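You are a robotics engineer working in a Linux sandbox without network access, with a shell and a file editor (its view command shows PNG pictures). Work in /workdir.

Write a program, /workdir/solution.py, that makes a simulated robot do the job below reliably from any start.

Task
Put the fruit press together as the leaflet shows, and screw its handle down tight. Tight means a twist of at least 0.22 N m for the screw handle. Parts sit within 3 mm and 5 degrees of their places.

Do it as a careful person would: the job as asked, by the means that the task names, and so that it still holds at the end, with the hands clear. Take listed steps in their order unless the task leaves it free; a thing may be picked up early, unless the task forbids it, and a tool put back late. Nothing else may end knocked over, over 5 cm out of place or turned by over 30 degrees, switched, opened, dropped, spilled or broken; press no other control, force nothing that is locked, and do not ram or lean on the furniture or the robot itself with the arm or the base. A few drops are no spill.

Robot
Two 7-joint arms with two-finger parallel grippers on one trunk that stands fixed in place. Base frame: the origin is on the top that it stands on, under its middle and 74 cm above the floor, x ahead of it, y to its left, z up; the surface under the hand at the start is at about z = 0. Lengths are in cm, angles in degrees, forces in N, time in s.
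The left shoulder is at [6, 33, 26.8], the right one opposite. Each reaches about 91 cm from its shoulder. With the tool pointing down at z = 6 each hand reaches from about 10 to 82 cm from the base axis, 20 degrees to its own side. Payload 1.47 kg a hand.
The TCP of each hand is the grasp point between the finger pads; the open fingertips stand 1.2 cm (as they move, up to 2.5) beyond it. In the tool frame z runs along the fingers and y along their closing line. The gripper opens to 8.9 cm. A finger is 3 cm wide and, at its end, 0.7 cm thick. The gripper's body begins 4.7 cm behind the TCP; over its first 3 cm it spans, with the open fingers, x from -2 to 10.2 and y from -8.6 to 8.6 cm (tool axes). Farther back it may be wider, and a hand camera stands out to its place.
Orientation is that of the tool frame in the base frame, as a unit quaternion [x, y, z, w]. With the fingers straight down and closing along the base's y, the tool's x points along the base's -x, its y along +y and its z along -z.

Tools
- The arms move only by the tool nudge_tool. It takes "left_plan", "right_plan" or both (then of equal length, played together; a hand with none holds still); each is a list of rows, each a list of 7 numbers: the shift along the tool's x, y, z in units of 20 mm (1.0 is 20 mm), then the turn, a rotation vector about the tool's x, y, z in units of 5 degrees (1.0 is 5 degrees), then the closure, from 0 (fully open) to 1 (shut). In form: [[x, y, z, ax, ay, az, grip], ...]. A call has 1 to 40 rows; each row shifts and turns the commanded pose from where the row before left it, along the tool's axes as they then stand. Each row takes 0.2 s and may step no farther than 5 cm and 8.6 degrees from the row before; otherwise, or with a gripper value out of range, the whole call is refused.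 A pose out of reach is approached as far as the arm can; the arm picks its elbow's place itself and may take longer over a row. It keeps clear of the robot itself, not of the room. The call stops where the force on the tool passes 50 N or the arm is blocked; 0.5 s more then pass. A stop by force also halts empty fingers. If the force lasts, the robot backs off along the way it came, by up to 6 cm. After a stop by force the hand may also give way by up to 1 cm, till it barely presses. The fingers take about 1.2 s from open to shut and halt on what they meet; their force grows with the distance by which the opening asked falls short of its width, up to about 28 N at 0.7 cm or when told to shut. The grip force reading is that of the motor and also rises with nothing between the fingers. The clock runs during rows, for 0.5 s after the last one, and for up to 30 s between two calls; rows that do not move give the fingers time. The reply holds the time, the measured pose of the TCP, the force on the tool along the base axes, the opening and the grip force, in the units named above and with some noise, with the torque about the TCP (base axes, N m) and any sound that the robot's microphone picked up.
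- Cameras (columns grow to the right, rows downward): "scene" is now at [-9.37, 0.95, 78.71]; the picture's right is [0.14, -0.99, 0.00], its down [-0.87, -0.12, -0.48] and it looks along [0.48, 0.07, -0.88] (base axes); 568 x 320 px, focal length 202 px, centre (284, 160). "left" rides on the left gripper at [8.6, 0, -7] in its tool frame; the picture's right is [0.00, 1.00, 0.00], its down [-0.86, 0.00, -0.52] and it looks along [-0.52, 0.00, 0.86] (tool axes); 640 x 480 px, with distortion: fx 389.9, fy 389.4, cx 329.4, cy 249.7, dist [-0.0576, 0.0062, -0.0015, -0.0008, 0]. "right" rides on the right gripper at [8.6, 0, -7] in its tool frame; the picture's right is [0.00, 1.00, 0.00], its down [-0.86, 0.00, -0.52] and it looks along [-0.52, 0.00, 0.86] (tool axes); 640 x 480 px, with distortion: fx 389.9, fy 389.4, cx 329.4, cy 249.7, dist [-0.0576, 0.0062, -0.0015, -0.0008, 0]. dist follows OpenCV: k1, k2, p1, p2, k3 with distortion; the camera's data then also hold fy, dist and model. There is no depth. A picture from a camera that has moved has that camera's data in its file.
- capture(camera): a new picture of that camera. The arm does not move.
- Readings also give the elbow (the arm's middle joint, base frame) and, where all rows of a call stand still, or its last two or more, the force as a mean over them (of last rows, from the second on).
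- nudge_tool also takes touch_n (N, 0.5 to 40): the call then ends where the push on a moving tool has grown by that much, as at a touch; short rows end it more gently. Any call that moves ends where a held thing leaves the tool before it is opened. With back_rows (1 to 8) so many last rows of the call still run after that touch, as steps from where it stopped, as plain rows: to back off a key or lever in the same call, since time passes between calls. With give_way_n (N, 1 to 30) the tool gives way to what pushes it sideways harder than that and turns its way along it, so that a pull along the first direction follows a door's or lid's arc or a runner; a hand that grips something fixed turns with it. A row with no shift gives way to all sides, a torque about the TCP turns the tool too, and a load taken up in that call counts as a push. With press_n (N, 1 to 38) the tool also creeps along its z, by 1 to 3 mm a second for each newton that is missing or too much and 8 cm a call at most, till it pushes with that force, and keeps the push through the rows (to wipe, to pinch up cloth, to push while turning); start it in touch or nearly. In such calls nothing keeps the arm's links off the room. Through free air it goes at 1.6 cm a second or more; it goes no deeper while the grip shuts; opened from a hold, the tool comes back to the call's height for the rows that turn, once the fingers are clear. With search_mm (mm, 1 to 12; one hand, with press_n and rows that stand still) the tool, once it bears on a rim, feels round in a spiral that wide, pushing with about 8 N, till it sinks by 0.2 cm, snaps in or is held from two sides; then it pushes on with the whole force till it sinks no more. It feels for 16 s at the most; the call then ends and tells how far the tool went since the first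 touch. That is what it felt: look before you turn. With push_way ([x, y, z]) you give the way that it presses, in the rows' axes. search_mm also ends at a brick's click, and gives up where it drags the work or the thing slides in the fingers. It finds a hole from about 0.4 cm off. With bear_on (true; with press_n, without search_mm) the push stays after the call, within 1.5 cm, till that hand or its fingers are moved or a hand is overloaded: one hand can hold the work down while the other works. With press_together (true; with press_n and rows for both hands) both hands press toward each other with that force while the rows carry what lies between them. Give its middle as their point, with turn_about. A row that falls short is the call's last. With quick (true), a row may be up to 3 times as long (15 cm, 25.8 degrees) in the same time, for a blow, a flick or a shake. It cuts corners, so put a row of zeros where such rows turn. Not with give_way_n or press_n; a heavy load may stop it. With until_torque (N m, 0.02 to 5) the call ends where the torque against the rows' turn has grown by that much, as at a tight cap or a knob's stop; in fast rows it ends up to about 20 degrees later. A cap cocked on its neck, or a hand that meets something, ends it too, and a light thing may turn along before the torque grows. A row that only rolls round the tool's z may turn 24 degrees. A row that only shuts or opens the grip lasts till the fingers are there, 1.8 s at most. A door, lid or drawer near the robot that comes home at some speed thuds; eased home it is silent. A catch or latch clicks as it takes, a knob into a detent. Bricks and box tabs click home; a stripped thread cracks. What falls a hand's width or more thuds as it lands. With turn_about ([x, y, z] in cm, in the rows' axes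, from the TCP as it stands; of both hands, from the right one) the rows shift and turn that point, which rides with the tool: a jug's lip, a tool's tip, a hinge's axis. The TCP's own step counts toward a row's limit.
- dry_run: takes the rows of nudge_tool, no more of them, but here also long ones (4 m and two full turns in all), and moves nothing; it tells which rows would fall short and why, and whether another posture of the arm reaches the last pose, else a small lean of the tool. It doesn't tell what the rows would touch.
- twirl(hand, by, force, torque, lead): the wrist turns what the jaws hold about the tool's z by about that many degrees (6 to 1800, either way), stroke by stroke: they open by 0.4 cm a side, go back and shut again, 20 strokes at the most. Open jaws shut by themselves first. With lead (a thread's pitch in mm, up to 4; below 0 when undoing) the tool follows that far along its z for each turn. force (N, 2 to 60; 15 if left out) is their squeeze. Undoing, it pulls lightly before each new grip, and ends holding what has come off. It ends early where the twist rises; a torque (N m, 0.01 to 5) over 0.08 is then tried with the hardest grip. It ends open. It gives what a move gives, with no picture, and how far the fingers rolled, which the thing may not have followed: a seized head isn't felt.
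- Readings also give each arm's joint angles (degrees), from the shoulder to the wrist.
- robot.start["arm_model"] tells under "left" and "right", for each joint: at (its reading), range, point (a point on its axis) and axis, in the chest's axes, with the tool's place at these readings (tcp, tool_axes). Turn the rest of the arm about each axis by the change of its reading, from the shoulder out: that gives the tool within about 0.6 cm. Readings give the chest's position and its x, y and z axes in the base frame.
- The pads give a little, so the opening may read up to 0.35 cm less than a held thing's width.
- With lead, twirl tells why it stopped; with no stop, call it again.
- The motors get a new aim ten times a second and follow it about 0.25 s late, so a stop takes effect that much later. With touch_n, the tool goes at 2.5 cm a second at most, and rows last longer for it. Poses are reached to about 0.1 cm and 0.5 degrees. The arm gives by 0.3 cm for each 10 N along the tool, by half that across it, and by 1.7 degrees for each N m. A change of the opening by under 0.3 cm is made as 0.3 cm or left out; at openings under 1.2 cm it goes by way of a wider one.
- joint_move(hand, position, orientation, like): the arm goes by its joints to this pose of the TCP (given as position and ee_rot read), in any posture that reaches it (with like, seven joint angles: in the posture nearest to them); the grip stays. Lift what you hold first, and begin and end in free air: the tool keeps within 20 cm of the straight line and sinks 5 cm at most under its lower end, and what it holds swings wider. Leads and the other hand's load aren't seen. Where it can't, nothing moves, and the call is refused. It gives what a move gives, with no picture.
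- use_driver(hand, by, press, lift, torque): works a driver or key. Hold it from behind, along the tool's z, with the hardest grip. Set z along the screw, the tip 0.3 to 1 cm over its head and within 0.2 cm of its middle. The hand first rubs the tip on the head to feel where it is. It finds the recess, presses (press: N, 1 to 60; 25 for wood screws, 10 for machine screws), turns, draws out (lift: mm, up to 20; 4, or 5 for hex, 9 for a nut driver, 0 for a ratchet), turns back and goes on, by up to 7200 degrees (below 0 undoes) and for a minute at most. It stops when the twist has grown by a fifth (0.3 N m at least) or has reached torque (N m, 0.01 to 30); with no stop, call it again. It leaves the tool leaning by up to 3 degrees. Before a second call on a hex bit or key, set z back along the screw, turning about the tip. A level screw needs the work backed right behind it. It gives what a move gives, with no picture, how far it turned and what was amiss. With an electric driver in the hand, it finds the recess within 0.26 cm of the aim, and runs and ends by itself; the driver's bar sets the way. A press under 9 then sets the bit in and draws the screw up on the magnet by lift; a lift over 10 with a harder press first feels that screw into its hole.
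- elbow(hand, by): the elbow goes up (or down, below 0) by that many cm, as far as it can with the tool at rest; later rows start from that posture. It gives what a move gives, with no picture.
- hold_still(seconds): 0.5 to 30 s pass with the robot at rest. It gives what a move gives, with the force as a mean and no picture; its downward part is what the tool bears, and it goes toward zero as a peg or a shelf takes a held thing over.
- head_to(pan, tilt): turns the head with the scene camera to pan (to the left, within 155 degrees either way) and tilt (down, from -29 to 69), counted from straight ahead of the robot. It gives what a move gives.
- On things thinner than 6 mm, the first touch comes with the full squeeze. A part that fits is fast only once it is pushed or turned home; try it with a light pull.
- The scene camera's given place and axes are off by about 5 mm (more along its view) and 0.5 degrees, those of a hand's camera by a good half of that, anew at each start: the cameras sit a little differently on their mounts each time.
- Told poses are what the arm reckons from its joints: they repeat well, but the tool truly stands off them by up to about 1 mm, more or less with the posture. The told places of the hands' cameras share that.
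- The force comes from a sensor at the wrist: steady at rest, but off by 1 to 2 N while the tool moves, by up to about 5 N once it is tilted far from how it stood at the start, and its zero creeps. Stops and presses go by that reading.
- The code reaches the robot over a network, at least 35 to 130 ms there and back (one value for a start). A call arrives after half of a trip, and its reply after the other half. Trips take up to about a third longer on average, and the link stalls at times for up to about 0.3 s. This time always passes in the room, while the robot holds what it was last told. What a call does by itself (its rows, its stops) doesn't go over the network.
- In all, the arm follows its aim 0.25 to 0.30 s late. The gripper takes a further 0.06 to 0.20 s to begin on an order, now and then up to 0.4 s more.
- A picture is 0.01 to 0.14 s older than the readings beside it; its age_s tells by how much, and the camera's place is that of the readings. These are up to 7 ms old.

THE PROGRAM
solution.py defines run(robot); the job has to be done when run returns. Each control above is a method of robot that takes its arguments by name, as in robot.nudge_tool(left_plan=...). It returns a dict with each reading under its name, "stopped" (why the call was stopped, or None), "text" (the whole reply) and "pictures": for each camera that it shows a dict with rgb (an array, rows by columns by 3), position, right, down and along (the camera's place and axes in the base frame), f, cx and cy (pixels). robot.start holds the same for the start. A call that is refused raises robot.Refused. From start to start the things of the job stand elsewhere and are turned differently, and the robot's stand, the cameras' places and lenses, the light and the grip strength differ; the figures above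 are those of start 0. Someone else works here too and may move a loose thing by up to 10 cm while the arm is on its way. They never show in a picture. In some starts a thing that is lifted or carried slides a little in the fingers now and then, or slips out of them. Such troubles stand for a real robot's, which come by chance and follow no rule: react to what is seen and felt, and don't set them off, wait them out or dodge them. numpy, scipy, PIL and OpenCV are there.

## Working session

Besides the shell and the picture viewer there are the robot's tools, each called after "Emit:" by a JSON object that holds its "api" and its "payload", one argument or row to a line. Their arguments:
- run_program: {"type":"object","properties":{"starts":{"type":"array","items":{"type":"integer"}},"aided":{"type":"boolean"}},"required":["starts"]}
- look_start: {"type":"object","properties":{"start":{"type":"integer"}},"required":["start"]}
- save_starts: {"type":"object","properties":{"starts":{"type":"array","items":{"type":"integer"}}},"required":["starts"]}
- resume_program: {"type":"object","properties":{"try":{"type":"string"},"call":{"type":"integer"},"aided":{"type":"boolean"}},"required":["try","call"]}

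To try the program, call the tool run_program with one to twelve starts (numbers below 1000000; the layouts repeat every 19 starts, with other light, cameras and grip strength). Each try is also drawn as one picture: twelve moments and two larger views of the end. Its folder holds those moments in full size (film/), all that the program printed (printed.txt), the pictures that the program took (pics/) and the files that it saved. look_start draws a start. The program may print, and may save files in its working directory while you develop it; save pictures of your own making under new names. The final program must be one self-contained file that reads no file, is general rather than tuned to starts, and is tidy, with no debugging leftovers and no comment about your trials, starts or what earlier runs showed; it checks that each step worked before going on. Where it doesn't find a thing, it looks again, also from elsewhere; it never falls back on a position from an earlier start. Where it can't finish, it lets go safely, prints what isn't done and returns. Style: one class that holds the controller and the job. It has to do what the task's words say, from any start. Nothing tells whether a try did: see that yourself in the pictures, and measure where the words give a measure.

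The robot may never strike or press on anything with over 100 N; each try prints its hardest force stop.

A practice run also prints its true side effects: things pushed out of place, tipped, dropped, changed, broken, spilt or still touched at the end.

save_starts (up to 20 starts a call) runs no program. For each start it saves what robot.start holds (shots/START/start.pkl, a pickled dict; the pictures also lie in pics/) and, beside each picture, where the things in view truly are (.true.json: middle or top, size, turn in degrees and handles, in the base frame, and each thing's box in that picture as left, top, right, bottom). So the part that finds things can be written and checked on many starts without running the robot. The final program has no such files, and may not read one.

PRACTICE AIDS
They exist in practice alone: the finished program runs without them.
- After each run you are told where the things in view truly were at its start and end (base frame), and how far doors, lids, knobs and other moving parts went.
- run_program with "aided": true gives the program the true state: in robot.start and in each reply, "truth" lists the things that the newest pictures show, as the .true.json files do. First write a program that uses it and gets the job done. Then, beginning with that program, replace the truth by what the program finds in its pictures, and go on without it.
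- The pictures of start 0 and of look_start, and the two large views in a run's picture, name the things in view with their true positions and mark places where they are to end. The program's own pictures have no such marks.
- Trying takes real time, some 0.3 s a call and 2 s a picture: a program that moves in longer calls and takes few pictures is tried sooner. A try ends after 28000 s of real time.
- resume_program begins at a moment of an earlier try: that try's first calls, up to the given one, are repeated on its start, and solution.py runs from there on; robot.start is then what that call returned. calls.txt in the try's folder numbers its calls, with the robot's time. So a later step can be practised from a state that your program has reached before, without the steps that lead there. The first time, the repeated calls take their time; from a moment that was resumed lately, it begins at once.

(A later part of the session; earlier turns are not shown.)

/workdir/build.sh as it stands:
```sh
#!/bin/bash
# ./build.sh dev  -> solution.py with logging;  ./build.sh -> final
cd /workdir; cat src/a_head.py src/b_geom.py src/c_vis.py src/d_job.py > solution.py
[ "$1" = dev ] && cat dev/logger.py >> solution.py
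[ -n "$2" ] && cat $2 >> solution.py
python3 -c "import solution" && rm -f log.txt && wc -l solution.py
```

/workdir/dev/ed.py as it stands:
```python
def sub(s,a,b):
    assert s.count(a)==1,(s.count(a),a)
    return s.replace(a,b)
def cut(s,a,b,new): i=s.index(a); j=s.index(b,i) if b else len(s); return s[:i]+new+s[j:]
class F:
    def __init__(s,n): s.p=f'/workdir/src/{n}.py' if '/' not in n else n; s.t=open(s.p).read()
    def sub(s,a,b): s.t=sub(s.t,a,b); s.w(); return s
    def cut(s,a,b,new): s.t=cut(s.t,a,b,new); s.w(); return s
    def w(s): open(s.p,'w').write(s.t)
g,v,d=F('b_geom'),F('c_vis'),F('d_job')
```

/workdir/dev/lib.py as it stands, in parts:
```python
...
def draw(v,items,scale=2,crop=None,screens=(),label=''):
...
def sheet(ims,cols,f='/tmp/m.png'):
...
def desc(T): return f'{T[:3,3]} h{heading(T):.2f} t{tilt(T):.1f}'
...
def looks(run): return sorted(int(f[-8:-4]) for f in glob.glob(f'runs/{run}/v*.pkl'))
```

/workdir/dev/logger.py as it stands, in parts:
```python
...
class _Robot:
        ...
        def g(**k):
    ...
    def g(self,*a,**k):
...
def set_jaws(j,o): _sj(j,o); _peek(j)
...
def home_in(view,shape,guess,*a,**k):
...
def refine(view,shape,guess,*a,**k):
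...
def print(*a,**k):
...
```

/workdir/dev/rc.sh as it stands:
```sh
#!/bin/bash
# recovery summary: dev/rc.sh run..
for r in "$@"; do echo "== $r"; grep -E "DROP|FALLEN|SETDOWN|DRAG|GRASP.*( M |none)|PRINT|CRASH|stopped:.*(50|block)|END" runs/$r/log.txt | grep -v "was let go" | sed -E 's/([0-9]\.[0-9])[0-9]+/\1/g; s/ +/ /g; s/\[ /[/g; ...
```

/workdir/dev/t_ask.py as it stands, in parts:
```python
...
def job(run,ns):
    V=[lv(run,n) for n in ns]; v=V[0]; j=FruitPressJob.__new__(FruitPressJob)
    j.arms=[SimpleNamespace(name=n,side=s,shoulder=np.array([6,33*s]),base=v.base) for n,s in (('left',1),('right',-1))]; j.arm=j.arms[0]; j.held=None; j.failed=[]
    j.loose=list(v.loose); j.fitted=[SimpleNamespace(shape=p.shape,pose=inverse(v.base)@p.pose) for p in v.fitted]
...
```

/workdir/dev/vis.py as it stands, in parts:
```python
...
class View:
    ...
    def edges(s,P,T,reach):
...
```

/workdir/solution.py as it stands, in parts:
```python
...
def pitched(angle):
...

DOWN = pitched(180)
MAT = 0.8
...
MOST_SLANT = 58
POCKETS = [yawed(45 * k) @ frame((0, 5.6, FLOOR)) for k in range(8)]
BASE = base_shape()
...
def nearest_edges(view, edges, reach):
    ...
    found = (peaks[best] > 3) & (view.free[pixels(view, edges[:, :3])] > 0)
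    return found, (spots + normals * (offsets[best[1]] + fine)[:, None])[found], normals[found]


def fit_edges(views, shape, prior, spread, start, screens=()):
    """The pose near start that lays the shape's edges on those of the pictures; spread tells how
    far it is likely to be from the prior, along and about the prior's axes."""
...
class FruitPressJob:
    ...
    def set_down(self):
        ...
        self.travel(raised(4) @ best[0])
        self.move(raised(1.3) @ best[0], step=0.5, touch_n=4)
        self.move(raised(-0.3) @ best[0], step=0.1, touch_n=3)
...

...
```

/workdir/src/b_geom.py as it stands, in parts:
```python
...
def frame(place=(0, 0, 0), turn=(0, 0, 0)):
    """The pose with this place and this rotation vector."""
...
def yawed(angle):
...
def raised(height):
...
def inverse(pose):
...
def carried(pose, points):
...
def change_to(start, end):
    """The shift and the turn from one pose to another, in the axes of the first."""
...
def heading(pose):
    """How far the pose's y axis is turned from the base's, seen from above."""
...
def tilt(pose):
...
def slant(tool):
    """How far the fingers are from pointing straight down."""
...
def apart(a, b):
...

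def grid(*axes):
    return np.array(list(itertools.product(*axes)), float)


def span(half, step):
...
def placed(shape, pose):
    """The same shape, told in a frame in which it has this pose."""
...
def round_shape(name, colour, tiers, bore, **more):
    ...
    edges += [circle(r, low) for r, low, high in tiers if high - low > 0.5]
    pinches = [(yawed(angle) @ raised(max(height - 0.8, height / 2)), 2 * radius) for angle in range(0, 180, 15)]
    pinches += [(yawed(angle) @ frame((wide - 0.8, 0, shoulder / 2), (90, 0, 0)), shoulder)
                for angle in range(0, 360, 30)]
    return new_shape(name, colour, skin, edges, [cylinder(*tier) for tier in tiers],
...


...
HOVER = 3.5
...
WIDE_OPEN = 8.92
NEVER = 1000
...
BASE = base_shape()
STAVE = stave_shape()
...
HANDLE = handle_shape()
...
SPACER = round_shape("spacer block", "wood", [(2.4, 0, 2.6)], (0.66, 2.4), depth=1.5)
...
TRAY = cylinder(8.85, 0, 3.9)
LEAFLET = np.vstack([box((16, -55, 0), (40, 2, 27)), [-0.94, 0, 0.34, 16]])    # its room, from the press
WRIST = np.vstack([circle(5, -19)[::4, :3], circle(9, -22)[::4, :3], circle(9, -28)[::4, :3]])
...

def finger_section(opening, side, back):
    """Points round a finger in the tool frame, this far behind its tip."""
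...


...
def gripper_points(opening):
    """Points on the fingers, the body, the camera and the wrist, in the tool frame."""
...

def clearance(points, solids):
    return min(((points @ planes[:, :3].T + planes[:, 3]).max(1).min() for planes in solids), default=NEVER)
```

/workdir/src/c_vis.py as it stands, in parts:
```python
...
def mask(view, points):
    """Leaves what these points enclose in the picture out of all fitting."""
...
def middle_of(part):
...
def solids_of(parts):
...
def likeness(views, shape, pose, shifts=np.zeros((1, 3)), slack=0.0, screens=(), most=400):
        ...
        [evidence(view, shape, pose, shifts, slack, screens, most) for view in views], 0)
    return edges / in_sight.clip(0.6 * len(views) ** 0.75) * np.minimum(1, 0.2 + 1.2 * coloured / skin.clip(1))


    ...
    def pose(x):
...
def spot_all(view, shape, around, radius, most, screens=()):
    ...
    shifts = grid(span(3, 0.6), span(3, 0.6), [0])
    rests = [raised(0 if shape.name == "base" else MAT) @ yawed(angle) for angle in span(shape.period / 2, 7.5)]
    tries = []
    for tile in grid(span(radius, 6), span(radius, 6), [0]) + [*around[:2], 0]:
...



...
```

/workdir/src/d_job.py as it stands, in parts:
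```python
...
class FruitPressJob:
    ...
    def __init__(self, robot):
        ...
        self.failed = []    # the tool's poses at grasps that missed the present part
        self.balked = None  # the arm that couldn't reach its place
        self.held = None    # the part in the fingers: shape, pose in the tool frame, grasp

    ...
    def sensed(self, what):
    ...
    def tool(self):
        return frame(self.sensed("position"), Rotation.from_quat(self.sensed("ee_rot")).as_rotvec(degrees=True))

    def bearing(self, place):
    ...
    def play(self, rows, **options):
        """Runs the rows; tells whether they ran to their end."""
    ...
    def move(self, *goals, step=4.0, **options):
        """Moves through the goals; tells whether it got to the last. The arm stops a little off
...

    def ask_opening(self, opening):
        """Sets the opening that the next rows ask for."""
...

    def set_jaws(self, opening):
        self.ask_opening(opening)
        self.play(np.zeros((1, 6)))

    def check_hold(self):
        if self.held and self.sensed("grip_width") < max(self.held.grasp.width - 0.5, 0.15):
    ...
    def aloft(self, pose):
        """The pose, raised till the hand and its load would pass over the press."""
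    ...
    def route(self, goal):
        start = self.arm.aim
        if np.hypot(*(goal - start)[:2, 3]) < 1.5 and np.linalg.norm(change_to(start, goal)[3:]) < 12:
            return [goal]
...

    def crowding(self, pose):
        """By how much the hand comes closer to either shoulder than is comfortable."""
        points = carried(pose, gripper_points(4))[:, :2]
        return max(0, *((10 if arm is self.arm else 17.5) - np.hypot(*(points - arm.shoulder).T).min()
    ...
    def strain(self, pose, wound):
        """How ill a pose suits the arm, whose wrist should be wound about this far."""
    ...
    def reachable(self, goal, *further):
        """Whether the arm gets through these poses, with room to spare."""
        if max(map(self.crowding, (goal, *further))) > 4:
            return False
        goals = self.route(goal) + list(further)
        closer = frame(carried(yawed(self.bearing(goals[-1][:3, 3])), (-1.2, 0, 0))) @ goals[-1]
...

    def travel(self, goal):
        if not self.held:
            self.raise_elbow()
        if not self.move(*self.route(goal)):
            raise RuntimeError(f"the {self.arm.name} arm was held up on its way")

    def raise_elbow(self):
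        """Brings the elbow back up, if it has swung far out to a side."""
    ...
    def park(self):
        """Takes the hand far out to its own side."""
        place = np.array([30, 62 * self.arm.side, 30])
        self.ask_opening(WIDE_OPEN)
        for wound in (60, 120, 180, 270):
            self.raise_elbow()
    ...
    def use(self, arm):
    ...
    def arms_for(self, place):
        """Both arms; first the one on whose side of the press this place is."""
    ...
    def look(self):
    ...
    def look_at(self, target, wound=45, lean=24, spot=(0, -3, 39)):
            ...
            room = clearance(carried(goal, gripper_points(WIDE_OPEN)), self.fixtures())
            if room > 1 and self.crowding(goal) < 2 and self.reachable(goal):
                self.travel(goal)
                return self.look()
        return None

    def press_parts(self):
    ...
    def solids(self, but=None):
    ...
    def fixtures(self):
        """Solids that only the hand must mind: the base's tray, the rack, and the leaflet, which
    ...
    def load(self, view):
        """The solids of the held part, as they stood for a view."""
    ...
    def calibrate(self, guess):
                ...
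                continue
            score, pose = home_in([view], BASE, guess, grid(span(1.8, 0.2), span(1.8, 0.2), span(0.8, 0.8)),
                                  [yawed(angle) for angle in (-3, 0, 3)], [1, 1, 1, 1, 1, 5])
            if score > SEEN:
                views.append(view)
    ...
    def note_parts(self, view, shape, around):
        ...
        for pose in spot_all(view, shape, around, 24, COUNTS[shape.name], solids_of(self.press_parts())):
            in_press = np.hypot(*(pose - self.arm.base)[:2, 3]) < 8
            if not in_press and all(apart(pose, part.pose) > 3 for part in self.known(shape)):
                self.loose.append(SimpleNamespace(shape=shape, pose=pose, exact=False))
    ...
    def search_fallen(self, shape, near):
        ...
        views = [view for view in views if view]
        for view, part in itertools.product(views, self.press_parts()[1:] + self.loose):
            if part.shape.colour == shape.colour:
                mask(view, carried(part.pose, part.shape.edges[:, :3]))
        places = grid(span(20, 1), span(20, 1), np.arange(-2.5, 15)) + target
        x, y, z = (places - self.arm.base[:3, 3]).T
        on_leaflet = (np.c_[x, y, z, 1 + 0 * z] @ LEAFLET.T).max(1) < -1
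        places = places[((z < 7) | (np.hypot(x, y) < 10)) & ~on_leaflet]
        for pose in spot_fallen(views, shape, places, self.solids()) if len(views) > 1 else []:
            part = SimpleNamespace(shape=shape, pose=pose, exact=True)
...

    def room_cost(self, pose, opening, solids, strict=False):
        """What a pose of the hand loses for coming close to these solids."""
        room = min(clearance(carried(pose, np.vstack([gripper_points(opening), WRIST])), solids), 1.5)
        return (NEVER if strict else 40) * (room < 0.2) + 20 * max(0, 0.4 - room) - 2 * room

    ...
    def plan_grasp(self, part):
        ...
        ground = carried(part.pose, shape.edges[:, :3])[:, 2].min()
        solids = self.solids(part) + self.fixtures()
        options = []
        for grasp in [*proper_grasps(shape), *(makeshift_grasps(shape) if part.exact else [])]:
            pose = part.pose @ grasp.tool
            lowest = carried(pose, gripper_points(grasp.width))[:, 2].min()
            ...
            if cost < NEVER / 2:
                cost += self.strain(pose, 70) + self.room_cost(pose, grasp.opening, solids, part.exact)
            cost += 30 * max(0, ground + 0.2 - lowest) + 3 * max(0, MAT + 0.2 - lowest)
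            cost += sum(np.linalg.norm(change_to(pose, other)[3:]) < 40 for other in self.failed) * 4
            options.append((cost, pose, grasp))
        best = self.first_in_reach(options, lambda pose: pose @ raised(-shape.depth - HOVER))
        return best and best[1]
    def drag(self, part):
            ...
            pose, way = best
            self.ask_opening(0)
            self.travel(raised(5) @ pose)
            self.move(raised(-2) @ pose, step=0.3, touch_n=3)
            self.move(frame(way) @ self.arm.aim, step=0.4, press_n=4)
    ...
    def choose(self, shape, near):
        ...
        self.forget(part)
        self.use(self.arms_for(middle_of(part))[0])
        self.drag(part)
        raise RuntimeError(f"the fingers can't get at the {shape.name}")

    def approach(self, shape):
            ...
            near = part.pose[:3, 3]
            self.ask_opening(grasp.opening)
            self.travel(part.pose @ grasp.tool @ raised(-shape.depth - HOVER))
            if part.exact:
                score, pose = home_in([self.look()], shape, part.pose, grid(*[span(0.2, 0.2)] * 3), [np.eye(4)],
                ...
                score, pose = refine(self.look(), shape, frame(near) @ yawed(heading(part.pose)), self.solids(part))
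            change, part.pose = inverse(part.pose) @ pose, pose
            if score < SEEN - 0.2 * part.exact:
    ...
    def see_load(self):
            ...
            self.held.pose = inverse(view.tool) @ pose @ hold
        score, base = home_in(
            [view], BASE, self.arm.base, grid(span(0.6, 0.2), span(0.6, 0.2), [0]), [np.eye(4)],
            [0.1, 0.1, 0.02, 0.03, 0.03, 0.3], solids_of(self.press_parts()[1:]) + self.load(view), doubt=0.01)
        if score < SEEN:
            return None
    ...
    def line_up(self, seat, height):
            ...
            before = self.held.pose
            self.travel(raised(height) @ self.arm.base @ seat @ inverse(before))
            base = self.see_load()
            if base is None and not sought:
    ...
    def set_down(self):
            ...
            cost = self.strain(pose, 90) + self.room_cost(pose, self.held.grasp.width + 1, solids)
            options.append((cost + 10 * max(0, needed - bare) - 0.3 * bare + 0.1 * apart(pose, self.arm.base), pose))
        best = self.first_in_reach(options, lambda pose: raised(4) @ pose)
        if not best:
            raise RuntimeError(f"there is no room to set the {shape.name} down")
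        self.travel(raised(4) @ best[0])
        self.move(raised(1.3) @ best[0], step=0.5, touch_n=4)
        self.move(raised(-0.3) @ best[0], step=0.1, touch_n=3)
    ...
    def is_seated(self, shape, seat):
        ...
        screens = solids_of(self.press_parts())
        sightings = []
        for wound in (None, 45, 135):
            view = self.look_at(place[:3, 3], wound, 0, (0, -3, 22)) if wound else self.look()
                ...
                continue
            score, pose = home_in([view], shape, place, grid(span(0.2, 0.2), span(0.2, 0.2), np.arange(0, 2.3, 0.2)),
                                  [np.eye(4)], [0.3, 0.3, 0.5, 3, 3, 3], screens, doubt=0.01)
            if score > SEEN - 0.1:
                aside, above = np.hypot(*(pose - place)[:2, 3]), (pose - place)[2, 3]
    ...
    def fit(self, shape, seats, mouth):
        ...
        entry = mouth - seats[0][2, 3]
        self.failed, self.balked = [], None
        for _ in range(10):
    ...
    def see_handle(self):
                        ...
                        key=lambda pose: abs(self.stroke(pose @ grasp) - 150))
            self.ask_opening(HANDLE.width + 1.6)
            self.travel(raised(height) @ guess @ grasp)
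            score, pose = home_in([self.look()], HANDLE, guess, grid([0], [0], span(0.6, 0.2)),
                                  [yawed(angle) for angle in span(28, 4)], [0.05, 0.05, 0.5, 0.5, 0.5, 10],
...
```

```bash
cd /workdir; cp -r src src_021; python3 - <<'E'
exec(open('dev/ed.py').read())
g.sub('''def finger_section(''','''def closure_for(opening):
    return float(np.clip(1 - opening / WIDE_OPEN, 0, 1))


def finger_section(''')
g.sub('''def grid(*axes):''','''def angle_between(a, b):
    return np.linalg.norm(change_to(a, b)[3:])


def grid(*axes):''')
d.sub('''        self.balked = None  # the arm''','''        self.barred = []    # poses on the way to which an arm was held up
        self.balked = None  # the arm''')
d.cut('''    def ask_opening(self''','''    def check_hold''','''    def set_jaws(self, opening):
        self.arm.closure = closure_for(opening)
        self.play(np.zeros((1, 6)))

''')
d.sub("np.linalg.norm(change_to(start, goal)[3:]) < 12","angle_between(start, goal) < 12")
d.sub("sum(np.linalg.norm(change_to(pose, other)[3:]) < 40 for","sum(angle_between(pose, other) < 40 for")
d.sub('''    def crowding(self, pose):''','''    def crowding(self, pose, opening=4):''')
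d.sub("points = carried(pose, gripper_points(4))[:, :2]","points = carried(pose, gripper_points(opening))[:, :2]")
d.sub('''        if max(map(self.crowding, (goal, *further))) > 4:
            return False
''','''        if (max(map(self.crowding, (goal, *further))) > 4
                or any(apart(goal, pose) < 3 and angle_between(goal, pose) < 25 for pose in self.barred)):
            return False
''')
d.cut('''    def travel(self, goal):''','''    def raise_elbow''','''    def reach(self, goal, opening):
        """Takes the empty hand to a pose; tells whether it got there. It opens no wider till it
        is above the pose, and comes down by touch."""
        self.raise_elbow()
        self.arm.closure = max(self.arm.closure, closure_for(opening))
        arrived = self.move(*self.route(self.aloft(goal)))
        if arrived and self.arm.closure > closure_for(opening):
            self.set_jaws(opening)
        if arrived and apart(self.arm.aim, goal) > 0.5:
            arrived = self.move(goal, touch_n=10)
        if not arrived:
            self.barred.append(goal)
        return arrived

    def expect(self, arrived):
        if not arrived:
            raise RuntimeError(f"the {self.arm.name} arm was held up on its way")

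''')
d.sub('''        place = np.array([30, 62 * self.arm.side, 30])
        self.ask_opening(WIDE_OPEN)
''','''        place = np.array([30, 62 * self.arm.side, 30])
''')
d.sub('''        if not self.held:
            self.ask_opening(WIDE_OPEN)
        for more_wound''','''        opening = 4 if self.held else WIDE_OPEN
        for more_wound''')
d.sub('''            if room > 1 and self.crowding(goal) < 2 and self.reachable(goal):
                self.travel(goal)
                return self.look()
''','''            if room > 1 and self.crowding(goal, opening) < 2 and self.reachable(goal):
                if self.held:
                    self.expect(self.move(*self.route(goal)))
                if self.held or self.reach(goal, opening):
                    return self.look()
                self.park()
''')
d.sub('''            in_press = np.hypot(*(pose - self.arm.base)[:2, 3]) < 8
            if not in_press and all(''','''            in_the_open = clearance(pose[None, :3, 3], self.fixtures()[:2]) > -0.8
            if in_the_open and all(''')
d.sub('''            self.ask_opening(0)
            self.travel(raised(5) @ pose)
''','''            self.expect(self.reach(raised(5) @ pose, 0))
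''')
d.sub('''            self.ask_opening(grasp.opening)
            self.travel(part.pose @ grasp.tool @ raised(-shape.depth - HOVER))
''','''            self.expect(self.reach(part.pose @ grasp.tool @ raised(-shape.depth - HOVER), grasp.opening))
''')
d.sub('''            self.travel(raised(height) @ self.arm.base @ seat @ inverse(before))
''','''            self.expect(self.move(*self.route(raised(height) @ self.arm.base @ seat @ inverse(before))))
''')
d.sub('''        self.travel(raised(4) @ best[0])
''','''        self.expect(self.move(*self.route(self.aloft(best[0]))))
''')
d.sub('''            self.ask_opening(HANDLE.width + 1.6)
            self.travel(raised(height) @ guess @ grasp)
''','''            self.expect(self.reach(raised(height) @ guess @ grasp, HANDLE.width + 1.6))
''')
d.sub("self.failed, self.balked = [], None","self.failed, self.barred, self.balked = [], [], None")
d.sub('''        self.use(self.arms_for(middle_of(part))[0])
        self.drag(part)
''','''        if shape.pinches:
            self.use(self.arms_for(middle_of(part))[0])
            self.drag(part)
''')
d.sub('''        for view, part in itertools.product(views, self.press_parts()[1:] + self.loose):
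            if part.shape.colour == shape.colour:
                mask(view, carried(part.pose, part.shape.edges[:, :3]))
''','''        alike = [part for part in self.press_parts() if part.shape is shape]
        alike += [part for part in self.loose if part.shape.colour == shape.colour]
        for view, part in itertools.product(views, alike):
            mask(view, carried(part.pose, part.shape.edges[:, :3]))
''')
E
grep -n "ask_opening\|travel" src/*.py dev/logger.py dev/drop.py
cat > /tmp/t66.py <<'E'
import sys; sys.argv=['x','[]']
exec(open('dev/t_ask.py').read())
j,V=job('021_start66',[376,379,382,385]); j.barred=[]
print([(p.shape.name) for p in j.loose+j.fitted])
t0=time.process_time(); j.search_fallen(SPACER,np.array([32.3,-4.7,20])); print(time.process_time()-t0,[(middle_of(p),tilt(p.pose)) for p in j.loose if p.exact])
V=[lv('021_start66',n) for n in [376,379,382,385]]
ex=[p for p in j.loose if p.exact]
sheet([draw(w,[(SPACER,p.pose) for p in ex] or [(BASE,w.base)],crop=200,screens=j.solids(ex[0] if ex else None)) for w in V],4)
for p in ex:
  for a in j.arms:
    j.arm=a; gr=j.plan_grasp(p); print(gr and (gr.proper,gr.width,slant(p.pose@gr.tool)))
E
python3 /tmp/t66.py
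```

```text
['washer', 'handle', 'sieve disc', 'stave', 'stave', 'stave', 'stave', 'stave', 'stave', 'stave', 'stave', 'hoop', 'pressing plate', 'spacer block']
12.151520245999999 [(array([32.48 , -1.007, 13.545]), np.float64(39.94684489015176))]
(True, 4.8, np.float64(39.946844890151766))
(True, 4.8, np.float64(39.94684489015174))
```

```bash
cd /workdir; python3 - <<'E'
exec(open('dev/ed.py').read())
g.sub('''def clearance(points, solids):
    return min(((points @ planes[:, :3].T + planes[:, 3]).max(1).min() for planes in solids), default=NEVER)''','''def outside(points, solid):
    """How far each point is outside a solid; below 0 within it."""
    return (points @ solid[:, :3].T + solid[:, 3]).max(-1)


def clearance(points, solids):
    return min((outside(points, solid).min() for solid in solids), default=NEVER)''')
d.sub('''            in_the_open = clearance(pose[None, :3, 3], self.fixtures()[:2]) > -0.8
''','''            in_the_open = clearance(np.r_[(pose - self.arm.base)[:2, 3], 2], (TRAY, LEAFLET)) > -0.8
''')
d.sub('''        x, y, z = (places - self.arm.base[:3, 3]).T
        on_leaflet = (np.c_[x, y, z, 1 + 0 * z] @ LEAFLET.T).max(1) < -1
        places = places[((z < 7) | (np.hypot(x, y) < 10)) & ~on_leaflet]
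''','''        offsets = places - self.arm.base[:3, 3]
        borne = (offsets[:, 2] < 7) | (np.hypot(*offsets[:, :2].T) < 10)
        places = places[borne & (outside(offsets, LEAFLET) > -1)]
''')
d.sub('''    def room_cost(self, pose, opening, solids, strict=False):
        """What a pose of the hand loses for coming close to these solids."""
        room = min(clearance(carried(pose, np.vstack([gripper_points(opening), WRIST])), solids), 1.5)
''','''    def room_cost(self, pose, opening, solids, strict=False, backs=(0,)):
        """What a pose of the hand loses for coming close to these solids, there or so far back."""
        points = np.vstack([gripper_points(opening), WRIST])
        room = min(1.5, *(clearance(carried(pose @ raised(-back), points), solids) for back in backs))
''')
d.sub('''                cost += self.strain(pose, 70) + self.room_cost(pose, grasp.opening, solids, part.exact)
''','''                cost += self.strain(pose, 70) + self.room_cost(pose, grasp.opening, solids, part.exact, backs)
''')
d.sub('''        solids = self.solids(part) + self.fixtures()
        options = []
        for grasp in''','''        solids = self.solids(part) + self.fixtures()
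        backs = np.linspace(0, shape.depth + HOVER, 4 if part.exact else 2)
        options = []
        for grasp in''')
d.sub("lambda pose: pose @ raised(-shape.depth - HOVER))","lambda pose: pose @ raised(-backs[-1]))")
E
sed -i 's/j.held=None; j.failed=\[\]/j.held=None; j.failed=[]; j.barred=[]/' dev/t_ask.py
cat > /tmp/t59.py <<'E'
import sys; sys.argv=['x','[]']
exec(open('dev/t_ask.py').read())
j,V=job('021_start59',[254,257,260,263]); 
t0=time.process_time(); j.search_fallen(STAVE,np.array([18,9,20])); print(time.process_time()-t0,[(middle_of(p),tilt(p.pose)) for p in j.loose if p.exact])
ex=[p for p in j.loose if p.exact]
for p in ex:
  for a in j.arms:
    t0=time.process_time();j.arm=a; gr=j.plan_grasp(p); print(time.process_time()-t0,gr and (gr.proper,gr.width,slant(p.pose@gr.tool),desc(p.pose@gr.tool)))
E
python3 -c "
exec(open('dev/lib.py').read()); print([n for n in looks('021_start59') if n>245])"; python3 /tmp/t59.py; nproc
```

```text
[254, 257, 260, 263]
22.554333344 [(array([17.159,  8.84 ,  0.454]), np.float64(89.76371863393341))]
1.5307772489999998 (False, 3.6, np.float64(45.26236859307923), '[13.131  6.461  2.799] h-150.29 t134.7')
1.530395170000002 (False, 3.6, np.float64(45.26236859307923), '[13.131  6.461  2.799] h-150.29 t134.7')
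2
```

```bash
cd /workdir; python3 - <<'E'
exec(open('dev/ed.py').read())
d.sub("self.move(raised(1.3) @ best[0], step=0.5, touch_n=4)","self.move(raised(1.3) @ best[0], step=0.5, touch_n=6)")
v.sub("    return found\n\n\n\ndef attitudes","    return found\n\n\ndef attitudes")
g.cut("DOWN = pitched(180)","POCKETS =",'''DOWN = pitched(180)   # the tool with its fingers straight down
MAT = 0.8             # the height of the boards that the parts lie on
FLOOR = 2.6           # the height of the base's floor
SPINDLE_TOP = 16.3
ALOFT = 19.5          # the height at which things pass over the press
HOVER = 3.5           # how far from a part the fingertips wait for a last look
SEEN = 0.62           # the likeness from which a thing counts as seen
TIGHT = 0.35          # N m
WIDE_OPEN = 8.92
MOST_SLANT = 58
NEVER = 1000          # a cost that rules a choice out
''')
E
./build.sh; awk 'length>108{print FILENAME":"FNR": "length}' src/*.py; python3 -m pyflakes solution.py 2>&1 | head
```

```text
1439 solution.py
src/b_geom.py:149: 113
src/b_geom.py:257: 110
src/c_vis.py:159: 111
src/c_vis.py:264: 112
src/d_job.py:33: 112
src/d_job.py:128: 109
src/d_job.py:392: 110
src/d_job.py:445: 112
src/d_job.py:448: 116
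src/d_job.py:482: 110
src/d_job.py:489: 111
src/d_job.py:587: 117
src/d_job.py:616: 117
src/d_job.py:749: 109
python3.13: No module named pyflakes
```

```bash
cd /workdir; python3 - <<'E'
exec(open('dev/ed.py').read())
g.sub('''    pinches = [(yawed(angle) @ raised(max(height - 0.8, height / 2)), 2 * radius) for angle in range(0, 180, 15)]
''','''    pinches = [(yawed(angle) @ raised(max(height - 0.8, height / 2)), 2 * radius)
               for angle in range(0, 180, 15)]
''')
v.sub('''    return edges / in_sight.clip(0.6 * len(views) ** 0.75) * np.minimum(1, 0.2 + 1.2 * coloured / skin.clip(1))
''','''    colour = np.minimum(1, 0.2 + 1.2 * coloured / skin.clip(1))
    return colour * edges / in_sight.clip(0.6 * len(views) ** 0.75)
''')
v.sub('''    rests = [raised(0 if shape.name == "base" else MAT) @ yawed(angle) for angle in span(shape.period / 2, 7.5)]
''','''    ground = 0 if shape.name == "base" else MAT
    rests = [raised(ground) @ yawed(angle) for angle in span(shape.period / 2, 7.5)]
''')
d.sub('''        return frame(self.sensed("position"), Rotation.from_quat(self.sensed("ee_rot")).as_rotvec(degrees=True))
''','''        turn = Rotation.from_quat(self.sensed("ee_rot")).as_rotvec(degrees=True)
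        return frame(self.sensed("position"), turn)
''')
d.cut('''            self.expect(self.reach(part.pose @ grasp.tool @ raised(-shape.depth - HOVER)''','''            change, part.pose =''','''            hover = part.pose @ grasp.tool @ raised(-shape.depth - HOVER)
            self.expect(self.reach(hover, grasp.opening))
            view, screens = self.look(), self.solids(part)
            if part.exact:
                score, pose = home_in([view], shape, part.pose, grid(*[span(0.2, 0.2)] * 3), [np.eye(4)],
                                      [0.03, 0.03, 0.03, 0.3, 0.3, 0.3], screens + self.rails)
            else:
                score, pose = refine(view, shape, frame(near) @ yawed(heading(part.pose)), screens)
''')
d.sub('''        score, pose = home_in(
            [view], placed(self.held.shape, hold), pads, grid(span(0.8, 0.2), [0], np.arange(-0.4, 1.3, 0.2)),
''','''        slides = grid(span(0.8, 0.2), [0], np.arange(-0.4, 1.3, 0.2))
        score, pose = home_in(
            [view], placed(self.held.shape, hold), pads, slides,
''')
d.sub('''        score, base = home_in(
            [view], BASE, self.arm.base, grid(span(0.6, 0.2), span(0.6, 0.2), [0]), [np.eye(4)],
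            [0.1, 0.1, 0.02, 0.03, 0.03, 0.3], solids_of(self.press_parts()[1:]) + self.load(view), doubt=0.01)
''','''        screens = solids_of(self.press_parts()[1:]) + self.load(view)
        score, base = home_in([view], BASE, self.arm.base, grid(span(0.6, 0.2), span(0.6, 0.2), [0]),
                              [np.eye(4)], [0.1, 0.1, 0.02, 0.03, 0.03, 0.3], screens, doubt=0.01)
''')
d.sub('''            options.append((cost + 10 * max(0, needed - bare) - 0.3 * bare + 0.1 * apart(pose, self.arm.base), pose))
''','''            cost += 10 * max(0, needed - bare) - 0.3 * bare + 0.1 * apart(pose, self.arm.base)
            options.append((cost, pose))
''')
d.sub('''            score, pose = home_in([view], shape, place, grid(span(0.2, 0.2), span(0.2, 0.2), np.arange(0, 2.3, 0.2)),
                                  [np.eye(4)], [0.3, 0.3, 0.5, 3, 3, 3], screens, doubt=0.01)
''','''            score, pose = home_in([view], shape, place, shifts, [np.eye(4)], [0.3, 0.3, 0.5, 3, 3, 3],
                                  screens, doubt=0.01)
''')
d.sub('''        sightings = []
''','''        shifts = grid(span(0.2, 0.2), span(0.2, 0.2), np.arange(0, 2.3, 0.2))
        sightings = []
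''')
E
./build.sh dev dev/drop.py; awk 'length>110{print FILENAME":"FNR": "length}' src/*.py
```

```text
1548 solution.py
```

Emit:
{"api": "run_program", "payload": {
  "starts": [59,62,66,94,70,71],
  "aided": true
}}

```text
start 59: the program ran to its end; ended at 4970 s after 2075 calls; force stops 0; side effects: none; picture: runs/022_start59/film.png
truly, at the start (base frame, cm): fruit press base middle [31.4, 2.0, 8.2], turned -90.0 degrees; basket stave middle [41.2, 39.3, 5.8], turned -88.0 degrees; basket stave middle [41.5, 32.7, 5.8], turned -88.0 degrees; basket stave middle [41.8, 26.1, 5.8], turned -88.0 degrees; basket stave middle [42.0, 19.5, 5.8], turned -88.0 degrees; basket stave middle [46.2, 39.5, 5.8], turned -88.0 degrees; basket stave middle [46.5, 32.9, 5.8], turned -88.0 degrees; basket stave middle [46.8, 26.3, 5.8], turned -88.0 degrees; basket stave middle [47.0, 19.7, 5.8], turned -88.0 degrees; basket hoop middle [40.1, -18.3, 1.7], turned 169.0 degrees; sieve disc middle [28.2, 20.2, 2.0], turned -68.0 degrees; pressing plate middle [29.6, 38.1, 2.8], turned 83.0 degrees; spacer block middle [43.5, -30.8, 2.1], turned 2.0 degrees; spacer block middle [34.8, -33.0, 2.1], turned -90.0 degrees; thrust washer middle [26.1, -32.5, 1.9], turned -90.0 degrees; screw handle middle [26.1, -19.0, 2.0], turned -90.0 degrees
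truly, at the end (base frame, cm): fruit press base middle [31.4, 2.0, 8.2], turned -90.0 degrees; basket stave middle [32.3, 7.6, 7.6], turned 180.0 degrees; basket stave middle [28.6, -2.0, 7.7], turned 135.0 degrees; basket stave middle [32.4, -3.5, 7.6], turned 180.0 degrees; basket stave middle [28.4, 5.9, 7.6], turned -135.0 degrees; basket stave middle [37.7, 2.2, 7.7], turned -90.0 degrees; basket stave middle [36.1, -1.9, 7.6], turned -135.0 degrees; basket stave middle [26.9, 2.2, 7.7], turned -90.0 degrees; basket stave middle [36.2, 6.0, 7.6], turned -45.0 degrees; basket hoop middle [32.4, -0.4, 10.7], turned 175.0 degrees; sieve disc middle [32.3, 1.9, 3.8], turned -67.0 degrees; pressing plate middle [29.6, 38.1, 2.8], turned 83.0 degrees; spacer block middle [43.5, -30.8, 2.1], turned 2.0 degrees; spacer block middle [34.8, -33.0, 2.1], turned -90.0 degrees; thrust washer middle [26.1, -32.5, 1.9], turned -90.0 degrees; screw handle middle [26.1, -19.0, 2.0], turned -90.0 degrees
Trying again, since the stave was let go.
Trying again, since the hoop was let go.
Trying again, since the hoop doesn't lie as it did.
Trying again, since the fingers can't get at the hoop.
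Trying again, since the fingers can't get at the hoop.
Trying again, since the fingers can't get at the hoop.
Trying again, since the fingers can't get at the hoop.
Trying again, since the hoop doesn't lie as it did.
Trying again, since the hoop doesn't lie as it did.
Trying again, since the hoop doesn't lie as it did.
Stopped, since the hoop wasn't found. Not done: fit 1 x hoop, fit 1 x pressing plate, fit 2 x spacer block, fit 1 x washer, fit 1 x handle, screw the handle tight.

start 62: the program ran to its end; ended at 1426 s after 771 calls; force stops 0; side effects: fp block0 on the floor; picture: runs/022_start62/film.png
truly, at the start (base frame, cm): fruit press base middle [21.4, 22.0, 8.2], turned -90.0 degrees; basket stave middle [29.9, 60.1, 5.8], turned -86.0 degrees; basket stave middle [30.3, 53.5, 5.8], turned -86.0 degrees; basket stave middle [30.8, 46.9, 5.8], turned -86.0 degrees; basket stave middle [31.2, 40.3, 5.8], turned -86.0 degrees; basket stave middle [34.9, 60.4, 5.8], turned -86.0 degrees; basket stave middle [35.3, 53.8, 5.8], turned -86.0 degrees; basket stave middle [35.8, 47.2, 5.8], turned -86.0 degrees; basket stave middle [36.2, 40.6, 5.8], turned -86.0 degrees; basket hoop middle [28.5, 4.0, 1.7], turned -13.0 degrees; spacer block middle [33.1, -13.0, 2.1], turned -90.0 degrees; spacer block middle [23.3, -13.2, 2.1], turned 134.0 degrees; thrust washer middle [16.1, -12.5, 1.9], turned -90.0 degrees; screw handle middle [16.1, 1.0, 2.0], turned -90.0 degrees; stave rack middle [25.6, 49.9, 1.3], turned -86.0 degrees; fruit press leaflet middle [50.7, -9.3, 13.3], turned -92.0 degrees
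truly, at the end (base frame, cm): fruit press base middle [21.4, 22.0, 8.2], turned -90.0 degrees; basket stave middle [16.7, 22.0, 7.6], turned -90.0 degrees; basket stave middle [18.4, 26.0, 7.6], turned -135.0 degrees; basket stave middle [22.3, 27.6, 7.6], turned 0.0 degrees; basket stave middle [18.3, 18.0, 7.6], turned -45.0 degrees; basket stave middle [27.9, 22.0, 7.6], turned -90.0 degrees; basket stave middle [26.3, 25.9, 7.6], turned -45.0 degrees; basket hoop middle [22.4, 22.0, 12.1], turned 45.0 degrees; pressing plate middle [22.3, 21.9, 7.0], turned -109.0 degrees; spacer block middle [22.3, 22.1, 10.3], turned -63.0 degrees; thrust washer middle [16.1, -12.5, 1.9], turned -90.0 degrees; screw handle middle [16.1, 1.0, 2.0], turned -90.0 degrees; stave rack middle [25.6, 49.9, 1.3], turned -86.0 degrees
Trying again, since the fingers missed the sieve disc.
Trying again, since the stave was let go.
Trying again, since the pressing plate was let go.
Trying again, since the spacer block was let go.
Stopped, since the spacer block wasn't found. Not done: fit 1 x spacer block, fit 1 x washer, fit 1 x handle, screw the handle tight.

start 66: the program ran to its end; ended at 1438 s after 924 calls; force stops 0; side effects: none; picture: runs/022_start66/film.png
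truly, at the start (base frame, cm): fruit press base middle [31.5, -4.7, 8.2], turned -91.0 degrees; basket stave middle [41.6, 33.7, 5.8], turned -91.0 degrees; basket stave middle [41.4, 27.1, 5.8], turned -91.0 degrees; basket stave middle [41.2, 20.5, 5.8], turned -91.0 degrees; basket stave middle [41.1, 13.9, 5.8], turned -91.0 degrees; basket stave middle [46.6, 33.6, 5.8], turned -91.0 degrees; basket stave middle [46.4, 27.0, 5.8], turned -91.0 degrees; basket stave middle [46.2, 20.4, 5.8], turned -91.0 degrees; basket stave middle [46.1, 13.8, 5.8], turned -91.0 degrees; basket hoop middle [41.5, -24.1, 1.7], turned 100.0 degrees; sieve disc middle [34.1, 12.7, 2.0], turned -179.0 degrees; pressing plate middle [25.0, 30.4, 2.8], turned -8.0 degrees; spacer block middle [43.1, -38.0, 2.1], turned -90.0 degrees; spacer block middle [34.8, -38.0, 2.1], turned -90.0 degrees; thrust washer middle [28.5, -39.4, 1.7], turned -73.0 degrees; screw handle middle [26.1, -24.0, 2.0], turned -90.0 degrees
truly, at the end (base frame, cm): fruit press base middle [31.5, -4.7, 8.2], turned -91.0 degrees; basket stave middle [32.3, -10.3, 7.6], turned 179.0 degrees; basket stave middle [32.4, 0.9, 7.6], turned 179.0 degrees; basket stave middle [37.9, -4.8, 7.6], turned -91.0 degrees; basket stave middle [26.8, -4.6, 7.6], turned -91.0 degrees; basket stave middle [36.4, -0.8, 7.6], turned 134.0 degrees; basket stave middle [28.5, -0.7, 7.6], turned -136.0 degrees; basket stave middle [36.3, -8.7, 7.6], turned -136.0 degrees; basket stave middle [28.4, -8.6, 7.6], turned 134.0 degrees; basket hoop middle [32.2, -4.8, 12.1], turned 89.0 degrees; pressing plate middle [32.3, -4.7, 7.0], turned 140.0 degrees; spacer block middle [32.3, -4.8, 10.3], turned 58.0 degrees; spacer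 block middle [32.3, -4.7, 12.9], turned 158.0 degrees; screw handle middle [32.1, -4.4, 17.0], turned -46.0 degrees; hoop board middle [34.6, -29.5, 0.8], turned -90.0 degrees
Trying again, since the stave doesn't lie as it did.
Trying again, since the stave was let go.
Trying again, since the pressing plate was let go.
Trying again, since the spacer block was let go.
Trying again, since the spacer block was let go.
Trying again, since the washer was let go.
Trying again, since the handle was let go.
Stopped, since the handle couldn't be fitted. Not done: fit 1 x handle, screw the handle tight.

start 94: the program ran to its end; ended at 1455 s after 765 calls; force stops 0; side effects: fp washer was dropped, not set down; fp plate was dropped, not set down; fp handle was dropped, not set down; fp hoop was dropped, not set down; picture: runs/022_start94/film.png
truly, at the start (base frame, cm): fruit press base middle [28.2, 1.3, 8.2], turned -88.0 degrees; basket stave middle [34.6, 38.4, 5.8], turned -90.0 degrees; basket stave middle [34.6, 31.8, 5.8], turned -90.0 degrees; basket stave middle [34.6, 25.2, 5.8], turned -90.0 degrees; basket stave middle [34.6, 18.6, 5.8], turned -90.0 degrees; basket stave middle [39.6, 38.4, 5.8], turned -90.0 degrees; basket stave middle [39.6, 31.8, 5.8], turned -90.0 degrees; basket stave middle [39.6, 25.2, 5.8], turned -90.0 degrees; basket stave middle [39.6, 18.6, 5.8], turned -90.0 degrees; basket hoop middle [34.7, -18.8, 1.7], turned -90.0 degrees; sieve disc middle [17.6, 21.5, 2.0], turned -135.0 degrees; pressing plate middle [17.8, 37.0, 2.8], turned -106.0 degrees; spacer block middle [38.4, -32.9, 2.1], turned -90.0 degrees; spacer block middle [31.1, -30.6, 2.1], turned -58.0 degrees; thrust washer middle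 [21.4, -32.3, 1.9], turned -90.0 degrees; screw handle middle [21.4, -18.8, 2.0], turned -90.0 degrees
truly, at the end (base frame, cm): fruit press base middle [28.2, 1.3, 8.2], turned -88.0 degrees; basket stave middle [34.6, 1.6, 7.6], turned -88.0 degrees; basket stave middle [32.9, 5.4, 7.6], turned 137.0 degrees; basket stave middle [29.3, -4.2, 7.6], turned -178.0 degrees; basket stave middle [23.4, 1.2, 7.6], turned -88.0 degrees; basket stave middle [25.0, 5.2, 7.6], turned -134.0 degrees; basket stave middle [33.1, -2.4, 7.6], turned -133.0 degrees; basket stave middle [25.2, -2.7, 7.6], turned 137.0 degrees; basket hoop middle [29.1, 1.3, 12.1], turned -89.0 degrees; pressing plate middle [29.1, 1.3, 7.0], turned -113.0 degrees; spacer block middle [29.2, 1.3, 10.3], turned -59.0 degrees; spacer block middle [29.1, 1.3, 12.9], turned 3.0 degrees; thrust washer middle [29.0, 1.3, 14.5], turned 167.0 degrees; screw handle middle [29.1, 1.4, 16.0], turned -65.0 degrees; stave rack middle [29.6, 28.5, 1.3], turned -90.0 degrees
Trying again, since the stave was let go.
Trying again, since the hoop was let go.
Trying again, since the pressing plate was let go.
Trying again, since the spacer block was let go.
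Trying again, since the washer was let go.
Trying again, since the handle was let go.
The press is put together and its handle is tight.

start 70: the program ran to its end; ended at 2765 s after 1424 calls; force stops 0; side effects: none; picture: runs/022_start70/film.png
truly, at the start (base frame, cm): fruit press base middle [33.5, 16.3, 8.2], turned -83.0 degrees; basket stave middle [39.6, 53.4, 5.8], turned -90.0 degrees; basket stave middle [39.6, 46.8, 5.8], turned -90.0 degrees; basket stave middle [39.6, 40.2, 5.8], turned -90.0 degrees; basket stave middle [39.6, 33.6, 5.8], turned -90.0 degrees; basket stave middle [44.6, 53.4, 5.8], turned -90.0 degrees; basket stave middle [44.6, 46.8, 5.8], turned -90.0 degrees; basket stave middle [44.6, 40.2, 5.8], turned -90.0 degrees; basket stave middle [44.6, 33.6, 5.8], turned -90.0 degrees; basket hoop middle [37.5, -4.4, 1.7], turned -175.0 degrees; sieve disc middle [28.3, 33.2, 2.0], turned 71.0 degrees; pressing plate middle [26.1, 56.9, 2.8], turned -155.0 degrees; spacer block middle [43.1, -18.0, 2.1], turned -90.0 degrees; spacer block middle [34.1, -16.2, 2.1], turned -146.0 degrees; thrust washer middle [26.1, -17.5, 1.9], turned -90.0 degrees; screw handle middle [26.1, -4.0, 2.0], turned -90.0 degrees
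truly, at the end (base frame, cm): fruit press base middle [36.4, 14.1, 8.2], turned -84.0 degrees; basket stave middle [36.8, 19.6, 7.6], turned -174.0 degrees; basket stave middle [40.9, 18.5, 7.6], turned -39.0 degrees; basket stave middle [33.2, 17.6, 7.6], turned -129.0 degrees; basket stave middle [33.8, 9.9, 7.6], turned 141.0 degrees; basket stave middle [39.5, 13.2, 7.4], turned 154.0 degrees; basket stave middle [43.0, 14.7, 7.6], turned -84.0 degrees; basket stave middle [41.6, 10.6, 7.6], turned -129.0 degrees; basket stave middle [37.8, 8.8, 7.6], turned -174.0 degrees; basket hoop middle [34.0, 13.7, 11.4], turned 175.0 degrees; sieve disc middle [37.3, 14.3, 3.8], turned 60.0 degrees; pressing plate middle [24.1, 21.4, 2.0], turned 52.0 degrees; spacer block middle [43.1, -18.0, 2.1], turned -90.0 degrees; spacer block middle [34.1, -16.2, 2.1], turned -146.0 degrees; thrust washer middle [26.1, -17.5, 1.9], turned -90.0 degrees; screw handle middle [26.1, -4.0, 2.0], turned -90.0 degrees
Trying again, since the stave was let go.
Trying again, since the fingers can't get at the stave.
Trying again, since the fingers missed the stave.
Trying again, since the pressing plate was let go.
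Trying again, since the pressing plate won't go into its place.
Trying again, since the pressing plate won't go into its place.
Trying again, since the pressing plate won't go into its place.
Trying again, since the pressing plate doesn't lie as it did.
Trying again, since the pressing plate won't go into its place.
Trying again, since the pressing plate won't go into its place.
Trying again, since the pressing plate won't go into its place.
Trying again, since the pressing plate won't go into its place.
Trying again, since the pressing plate won't go into its place.
Stopped, since the pressing plate couldn't be fitted. Not done: fit 1 x pressing plate, fit 2 x spacer block, fit 1 x washer, fit 1 x handle, screw the handle tight.

start 71: the program ran to its end; ended at 1942 s after 927 calls; force stops 0; side effects: fp washer was dropped, not set down; fp plate was dropped, not set down; fp handle was dropped, not set down; picture: runs/022_start71/film.png
truly, at the start (base frame, cm): fruit press base middle [31.8, 6.0, 8.2], turned -90.0 degrees; basket stave middle [39.6, 43.4, 5.8], turned -90.0 degrees; basket stave middle [39.6, 36.8, 5.8], turned -90.0 degrees; basket stave middle [39.6, 30.2, 5.8], turned -90.0 degrees; basket stave middle [39.6, 23.6, 5.8], turned -90.0 degrees; basket stave middle [44.6, 43.4, 5.8], turned -90.0 degrees; basket stave middle [44.6, 36.8, 5.8], turned -90.0 degrees; basket stave middle [44.6, 30.2, 5.8], turned -90.0 degrees; basket stave middle [44.6, 23.6, 5.8], turned -90.0 degrees; basket hoop middle [42.2, -16.0, 1.7], turned 3.0 degrees; sieve disc middle [29.9, 24.3, 2.0], turned 76.0 degrees; pressing plate middle [29.7, 45.2, 2.8], turned 85.0 degrees; spacer block middle [44.7, -29.3, 2.1], turned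 104.0 degrees; spacer block middle [34.8, -28.0, 2.1], turned -90.0 degrees; thrust washer middle [26.1, -27.5, 1.9], turned -90.0 degrees; screw handle middle [26.1, -14.0, 2.0], turned -90.0 degrees
truly, at the end (base frame, cm): fruit press base middle [31.5, 5.8, 8.2], turned -92.0 degrees; basket stave middle [37.8, 5.6, 7.6], turned -92.0 degrees; basket stave middle [28.6, 9.9, 7.6], turned -137.0 degrees; basket stave middle [36.1, 1.8, 7.6], turned -137.0 degrees; basket stave middle [32.6, 11.3, 7.6], turned 178.0 degrees; basket stave middle [36.4, 9.5, 7.6], turned 132.0 degrees; basket stave middle [32.2, 0.3, 7.6], turned 178.0 degrees; basket stave middle [28.3, 2.1, 7.6], turned 133.0 degrees; basket stave middle [26.8, 6.0, 7.6], turned -92.0 degrees; basket hoop middle [32.3, 5.9, 12.1], turned 23.0 degrees; pressing plate middle [32.5, 5.8, 7.0], turned 31.0 degrees; spacer block middle [32.4, 5.9, 10.3], turned 64.0 degrees; spacer block middle [32.4, 5.7, 12.9], turned -63.0 degrees; thrust washer middle [32.3, 5.8, 14.5], turned -45.0 degrees; screw handle middle [25.5, -2.8, 1.7], turned -23.0 degrees; stave rack middle [33.5, 33.4, 1.3], turned -90.0 degrees
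Trying again, since the stave was let go.
Trying again, since the stave doesn't lie as it did.
Trying again, since the fingers can't get at the stave.
Trying again, since the fingers can't get at the stave.
Trying again, since the fingers can't get at the stave.
Trying again, since the pressing plate was let go.
Trying again, since the spacer block was let go.
Trying again, since the spacer block was let go.
Trying again, since the washer was let go.
Trying again, since the handle was let go.
Trying again, since the fingers missed the handle.
Trying again, since the fingers missed the handle.
Trying again, since the fingers missed the handle.
Trying again, since the fingers missed the handle.
Trying again, since the fingers missed the handle.
Trying again, since the fingers missed the handle.
Trying again, since the fingers missed the handle.
Trying again, since the fingers missed the handle.
Trying again, since the fingers missed the handle.
Stopped, since the handle couldn't be fitted. Not done: fit 1 x handle, screw the handle tight.
```

```bash
cd /workdir; dev/rc.sh 022_start70 | head -50; grep -h "side effects\|dropped" runs/01[56]*/printed.txt | head
```

```text
== 022_start70
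201 DROP 20 26 [30.7 12.1 26.5]
223 FALLEN [36.3 15.0 7.6] t30;
223 GRASP right [34.4 13.4 3.3] t29.6 none
223 GRASP left [34.4 13.4 3.3] t29.6 none
230 DRAG [36.3 15.0 7.6] [39.6 12.4 12.2]
230 ! fingers can't get at the.
253 GRASP right [37.7 8.6 2.5] t0.3 M 3.6 slant 0 alpha 0
257 ! fingers missed the.
273 GRASP right [31.6 13.7 2.5] t0.3 M 1.0 slant 0 alpha 0
293 SET [19.2 11.4 5.0] t1z5.0 t0z5.0 t0z5.0
359 DROP pressing plate 2 18 [25.9 56.9 24.5]
381 FALLEN pressing plate [25.8 57. 2.7] t0;
433 ! pressing plate won't go into its place.
447 SET [24.0 21.0 2.1] t3z2.2 t0z2.0 t0z2.0
467 FALLEN pressing plate [24.0 21.1 1.9] t0;
549 ! pressing plate won't go into its place.
567 SET [24.2 21.2 1.9] t0z2.0 t0z2.0 t0z2.0
587 FALLEN pressing plate [24.2 21.2 2.0] t0;
676 ! pressing plate won't go into its place.
689 SET [14.0 47.3 1.9] t0z2.0 t0z2.0 t0z2.0
710 FALLEN pressing plate [14.0 47.3 2.0] t0;
732 ! pressing plate doesn't lie as it did.
748 FALLEN pressing plate [10.9 55.9 2.0] t0;
837 ! pressing plate won't go into its place.
854 SET [24.0 21.2 2.] t0z2.0 t0z2.0 t0z2.0
877 FALLEN pressing plate [24.0 21.1 1.9] t0;
974 ! pressing plate won't go into its place.
995 SET [24.1 21.2 2.] t0z2.0 t0z2.0 t0z2.0
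1016 FALLEN pressing plate [24.0 21.2 1.9] t0;
1106 ! pressing plate won't go into its place.
1120 SET [24.0 21.3 1.9] t0z2.0 t0z2.0 t0z2.0
1142 FALLEN pressing plate [24.1 21.2 1.9] t0;
1235 ! pressing plate won't go into its place.
1252 SET [24.0 21.2 1.9] t1z2.1 t0z2.0 t0z2.0
1272 FALLEN pressing plate [24.0 21.3 2.0] t0;
1356 ! pressing plate won't go into its place.
1398 SET [24.2 21.3 1.9] t0z2.0 t0z2.0 t0z2.0
1421 FALLEN pressing plate [24.0 21.4 2.0] t0;
1421 PRINT Stopped, since the pressing plate couldn't be fitted. Not done: fit 1 x pressing plate, fit 2 x spa
1424 END st7.6t2 st7.6 st7.6t4 st7.6 st7.4t32 st7.6t3 st7.6 st7.6t3 ho11.4t34[-3.2 -0.5] di3.8 pl2.0 bl2.1 bl2
```

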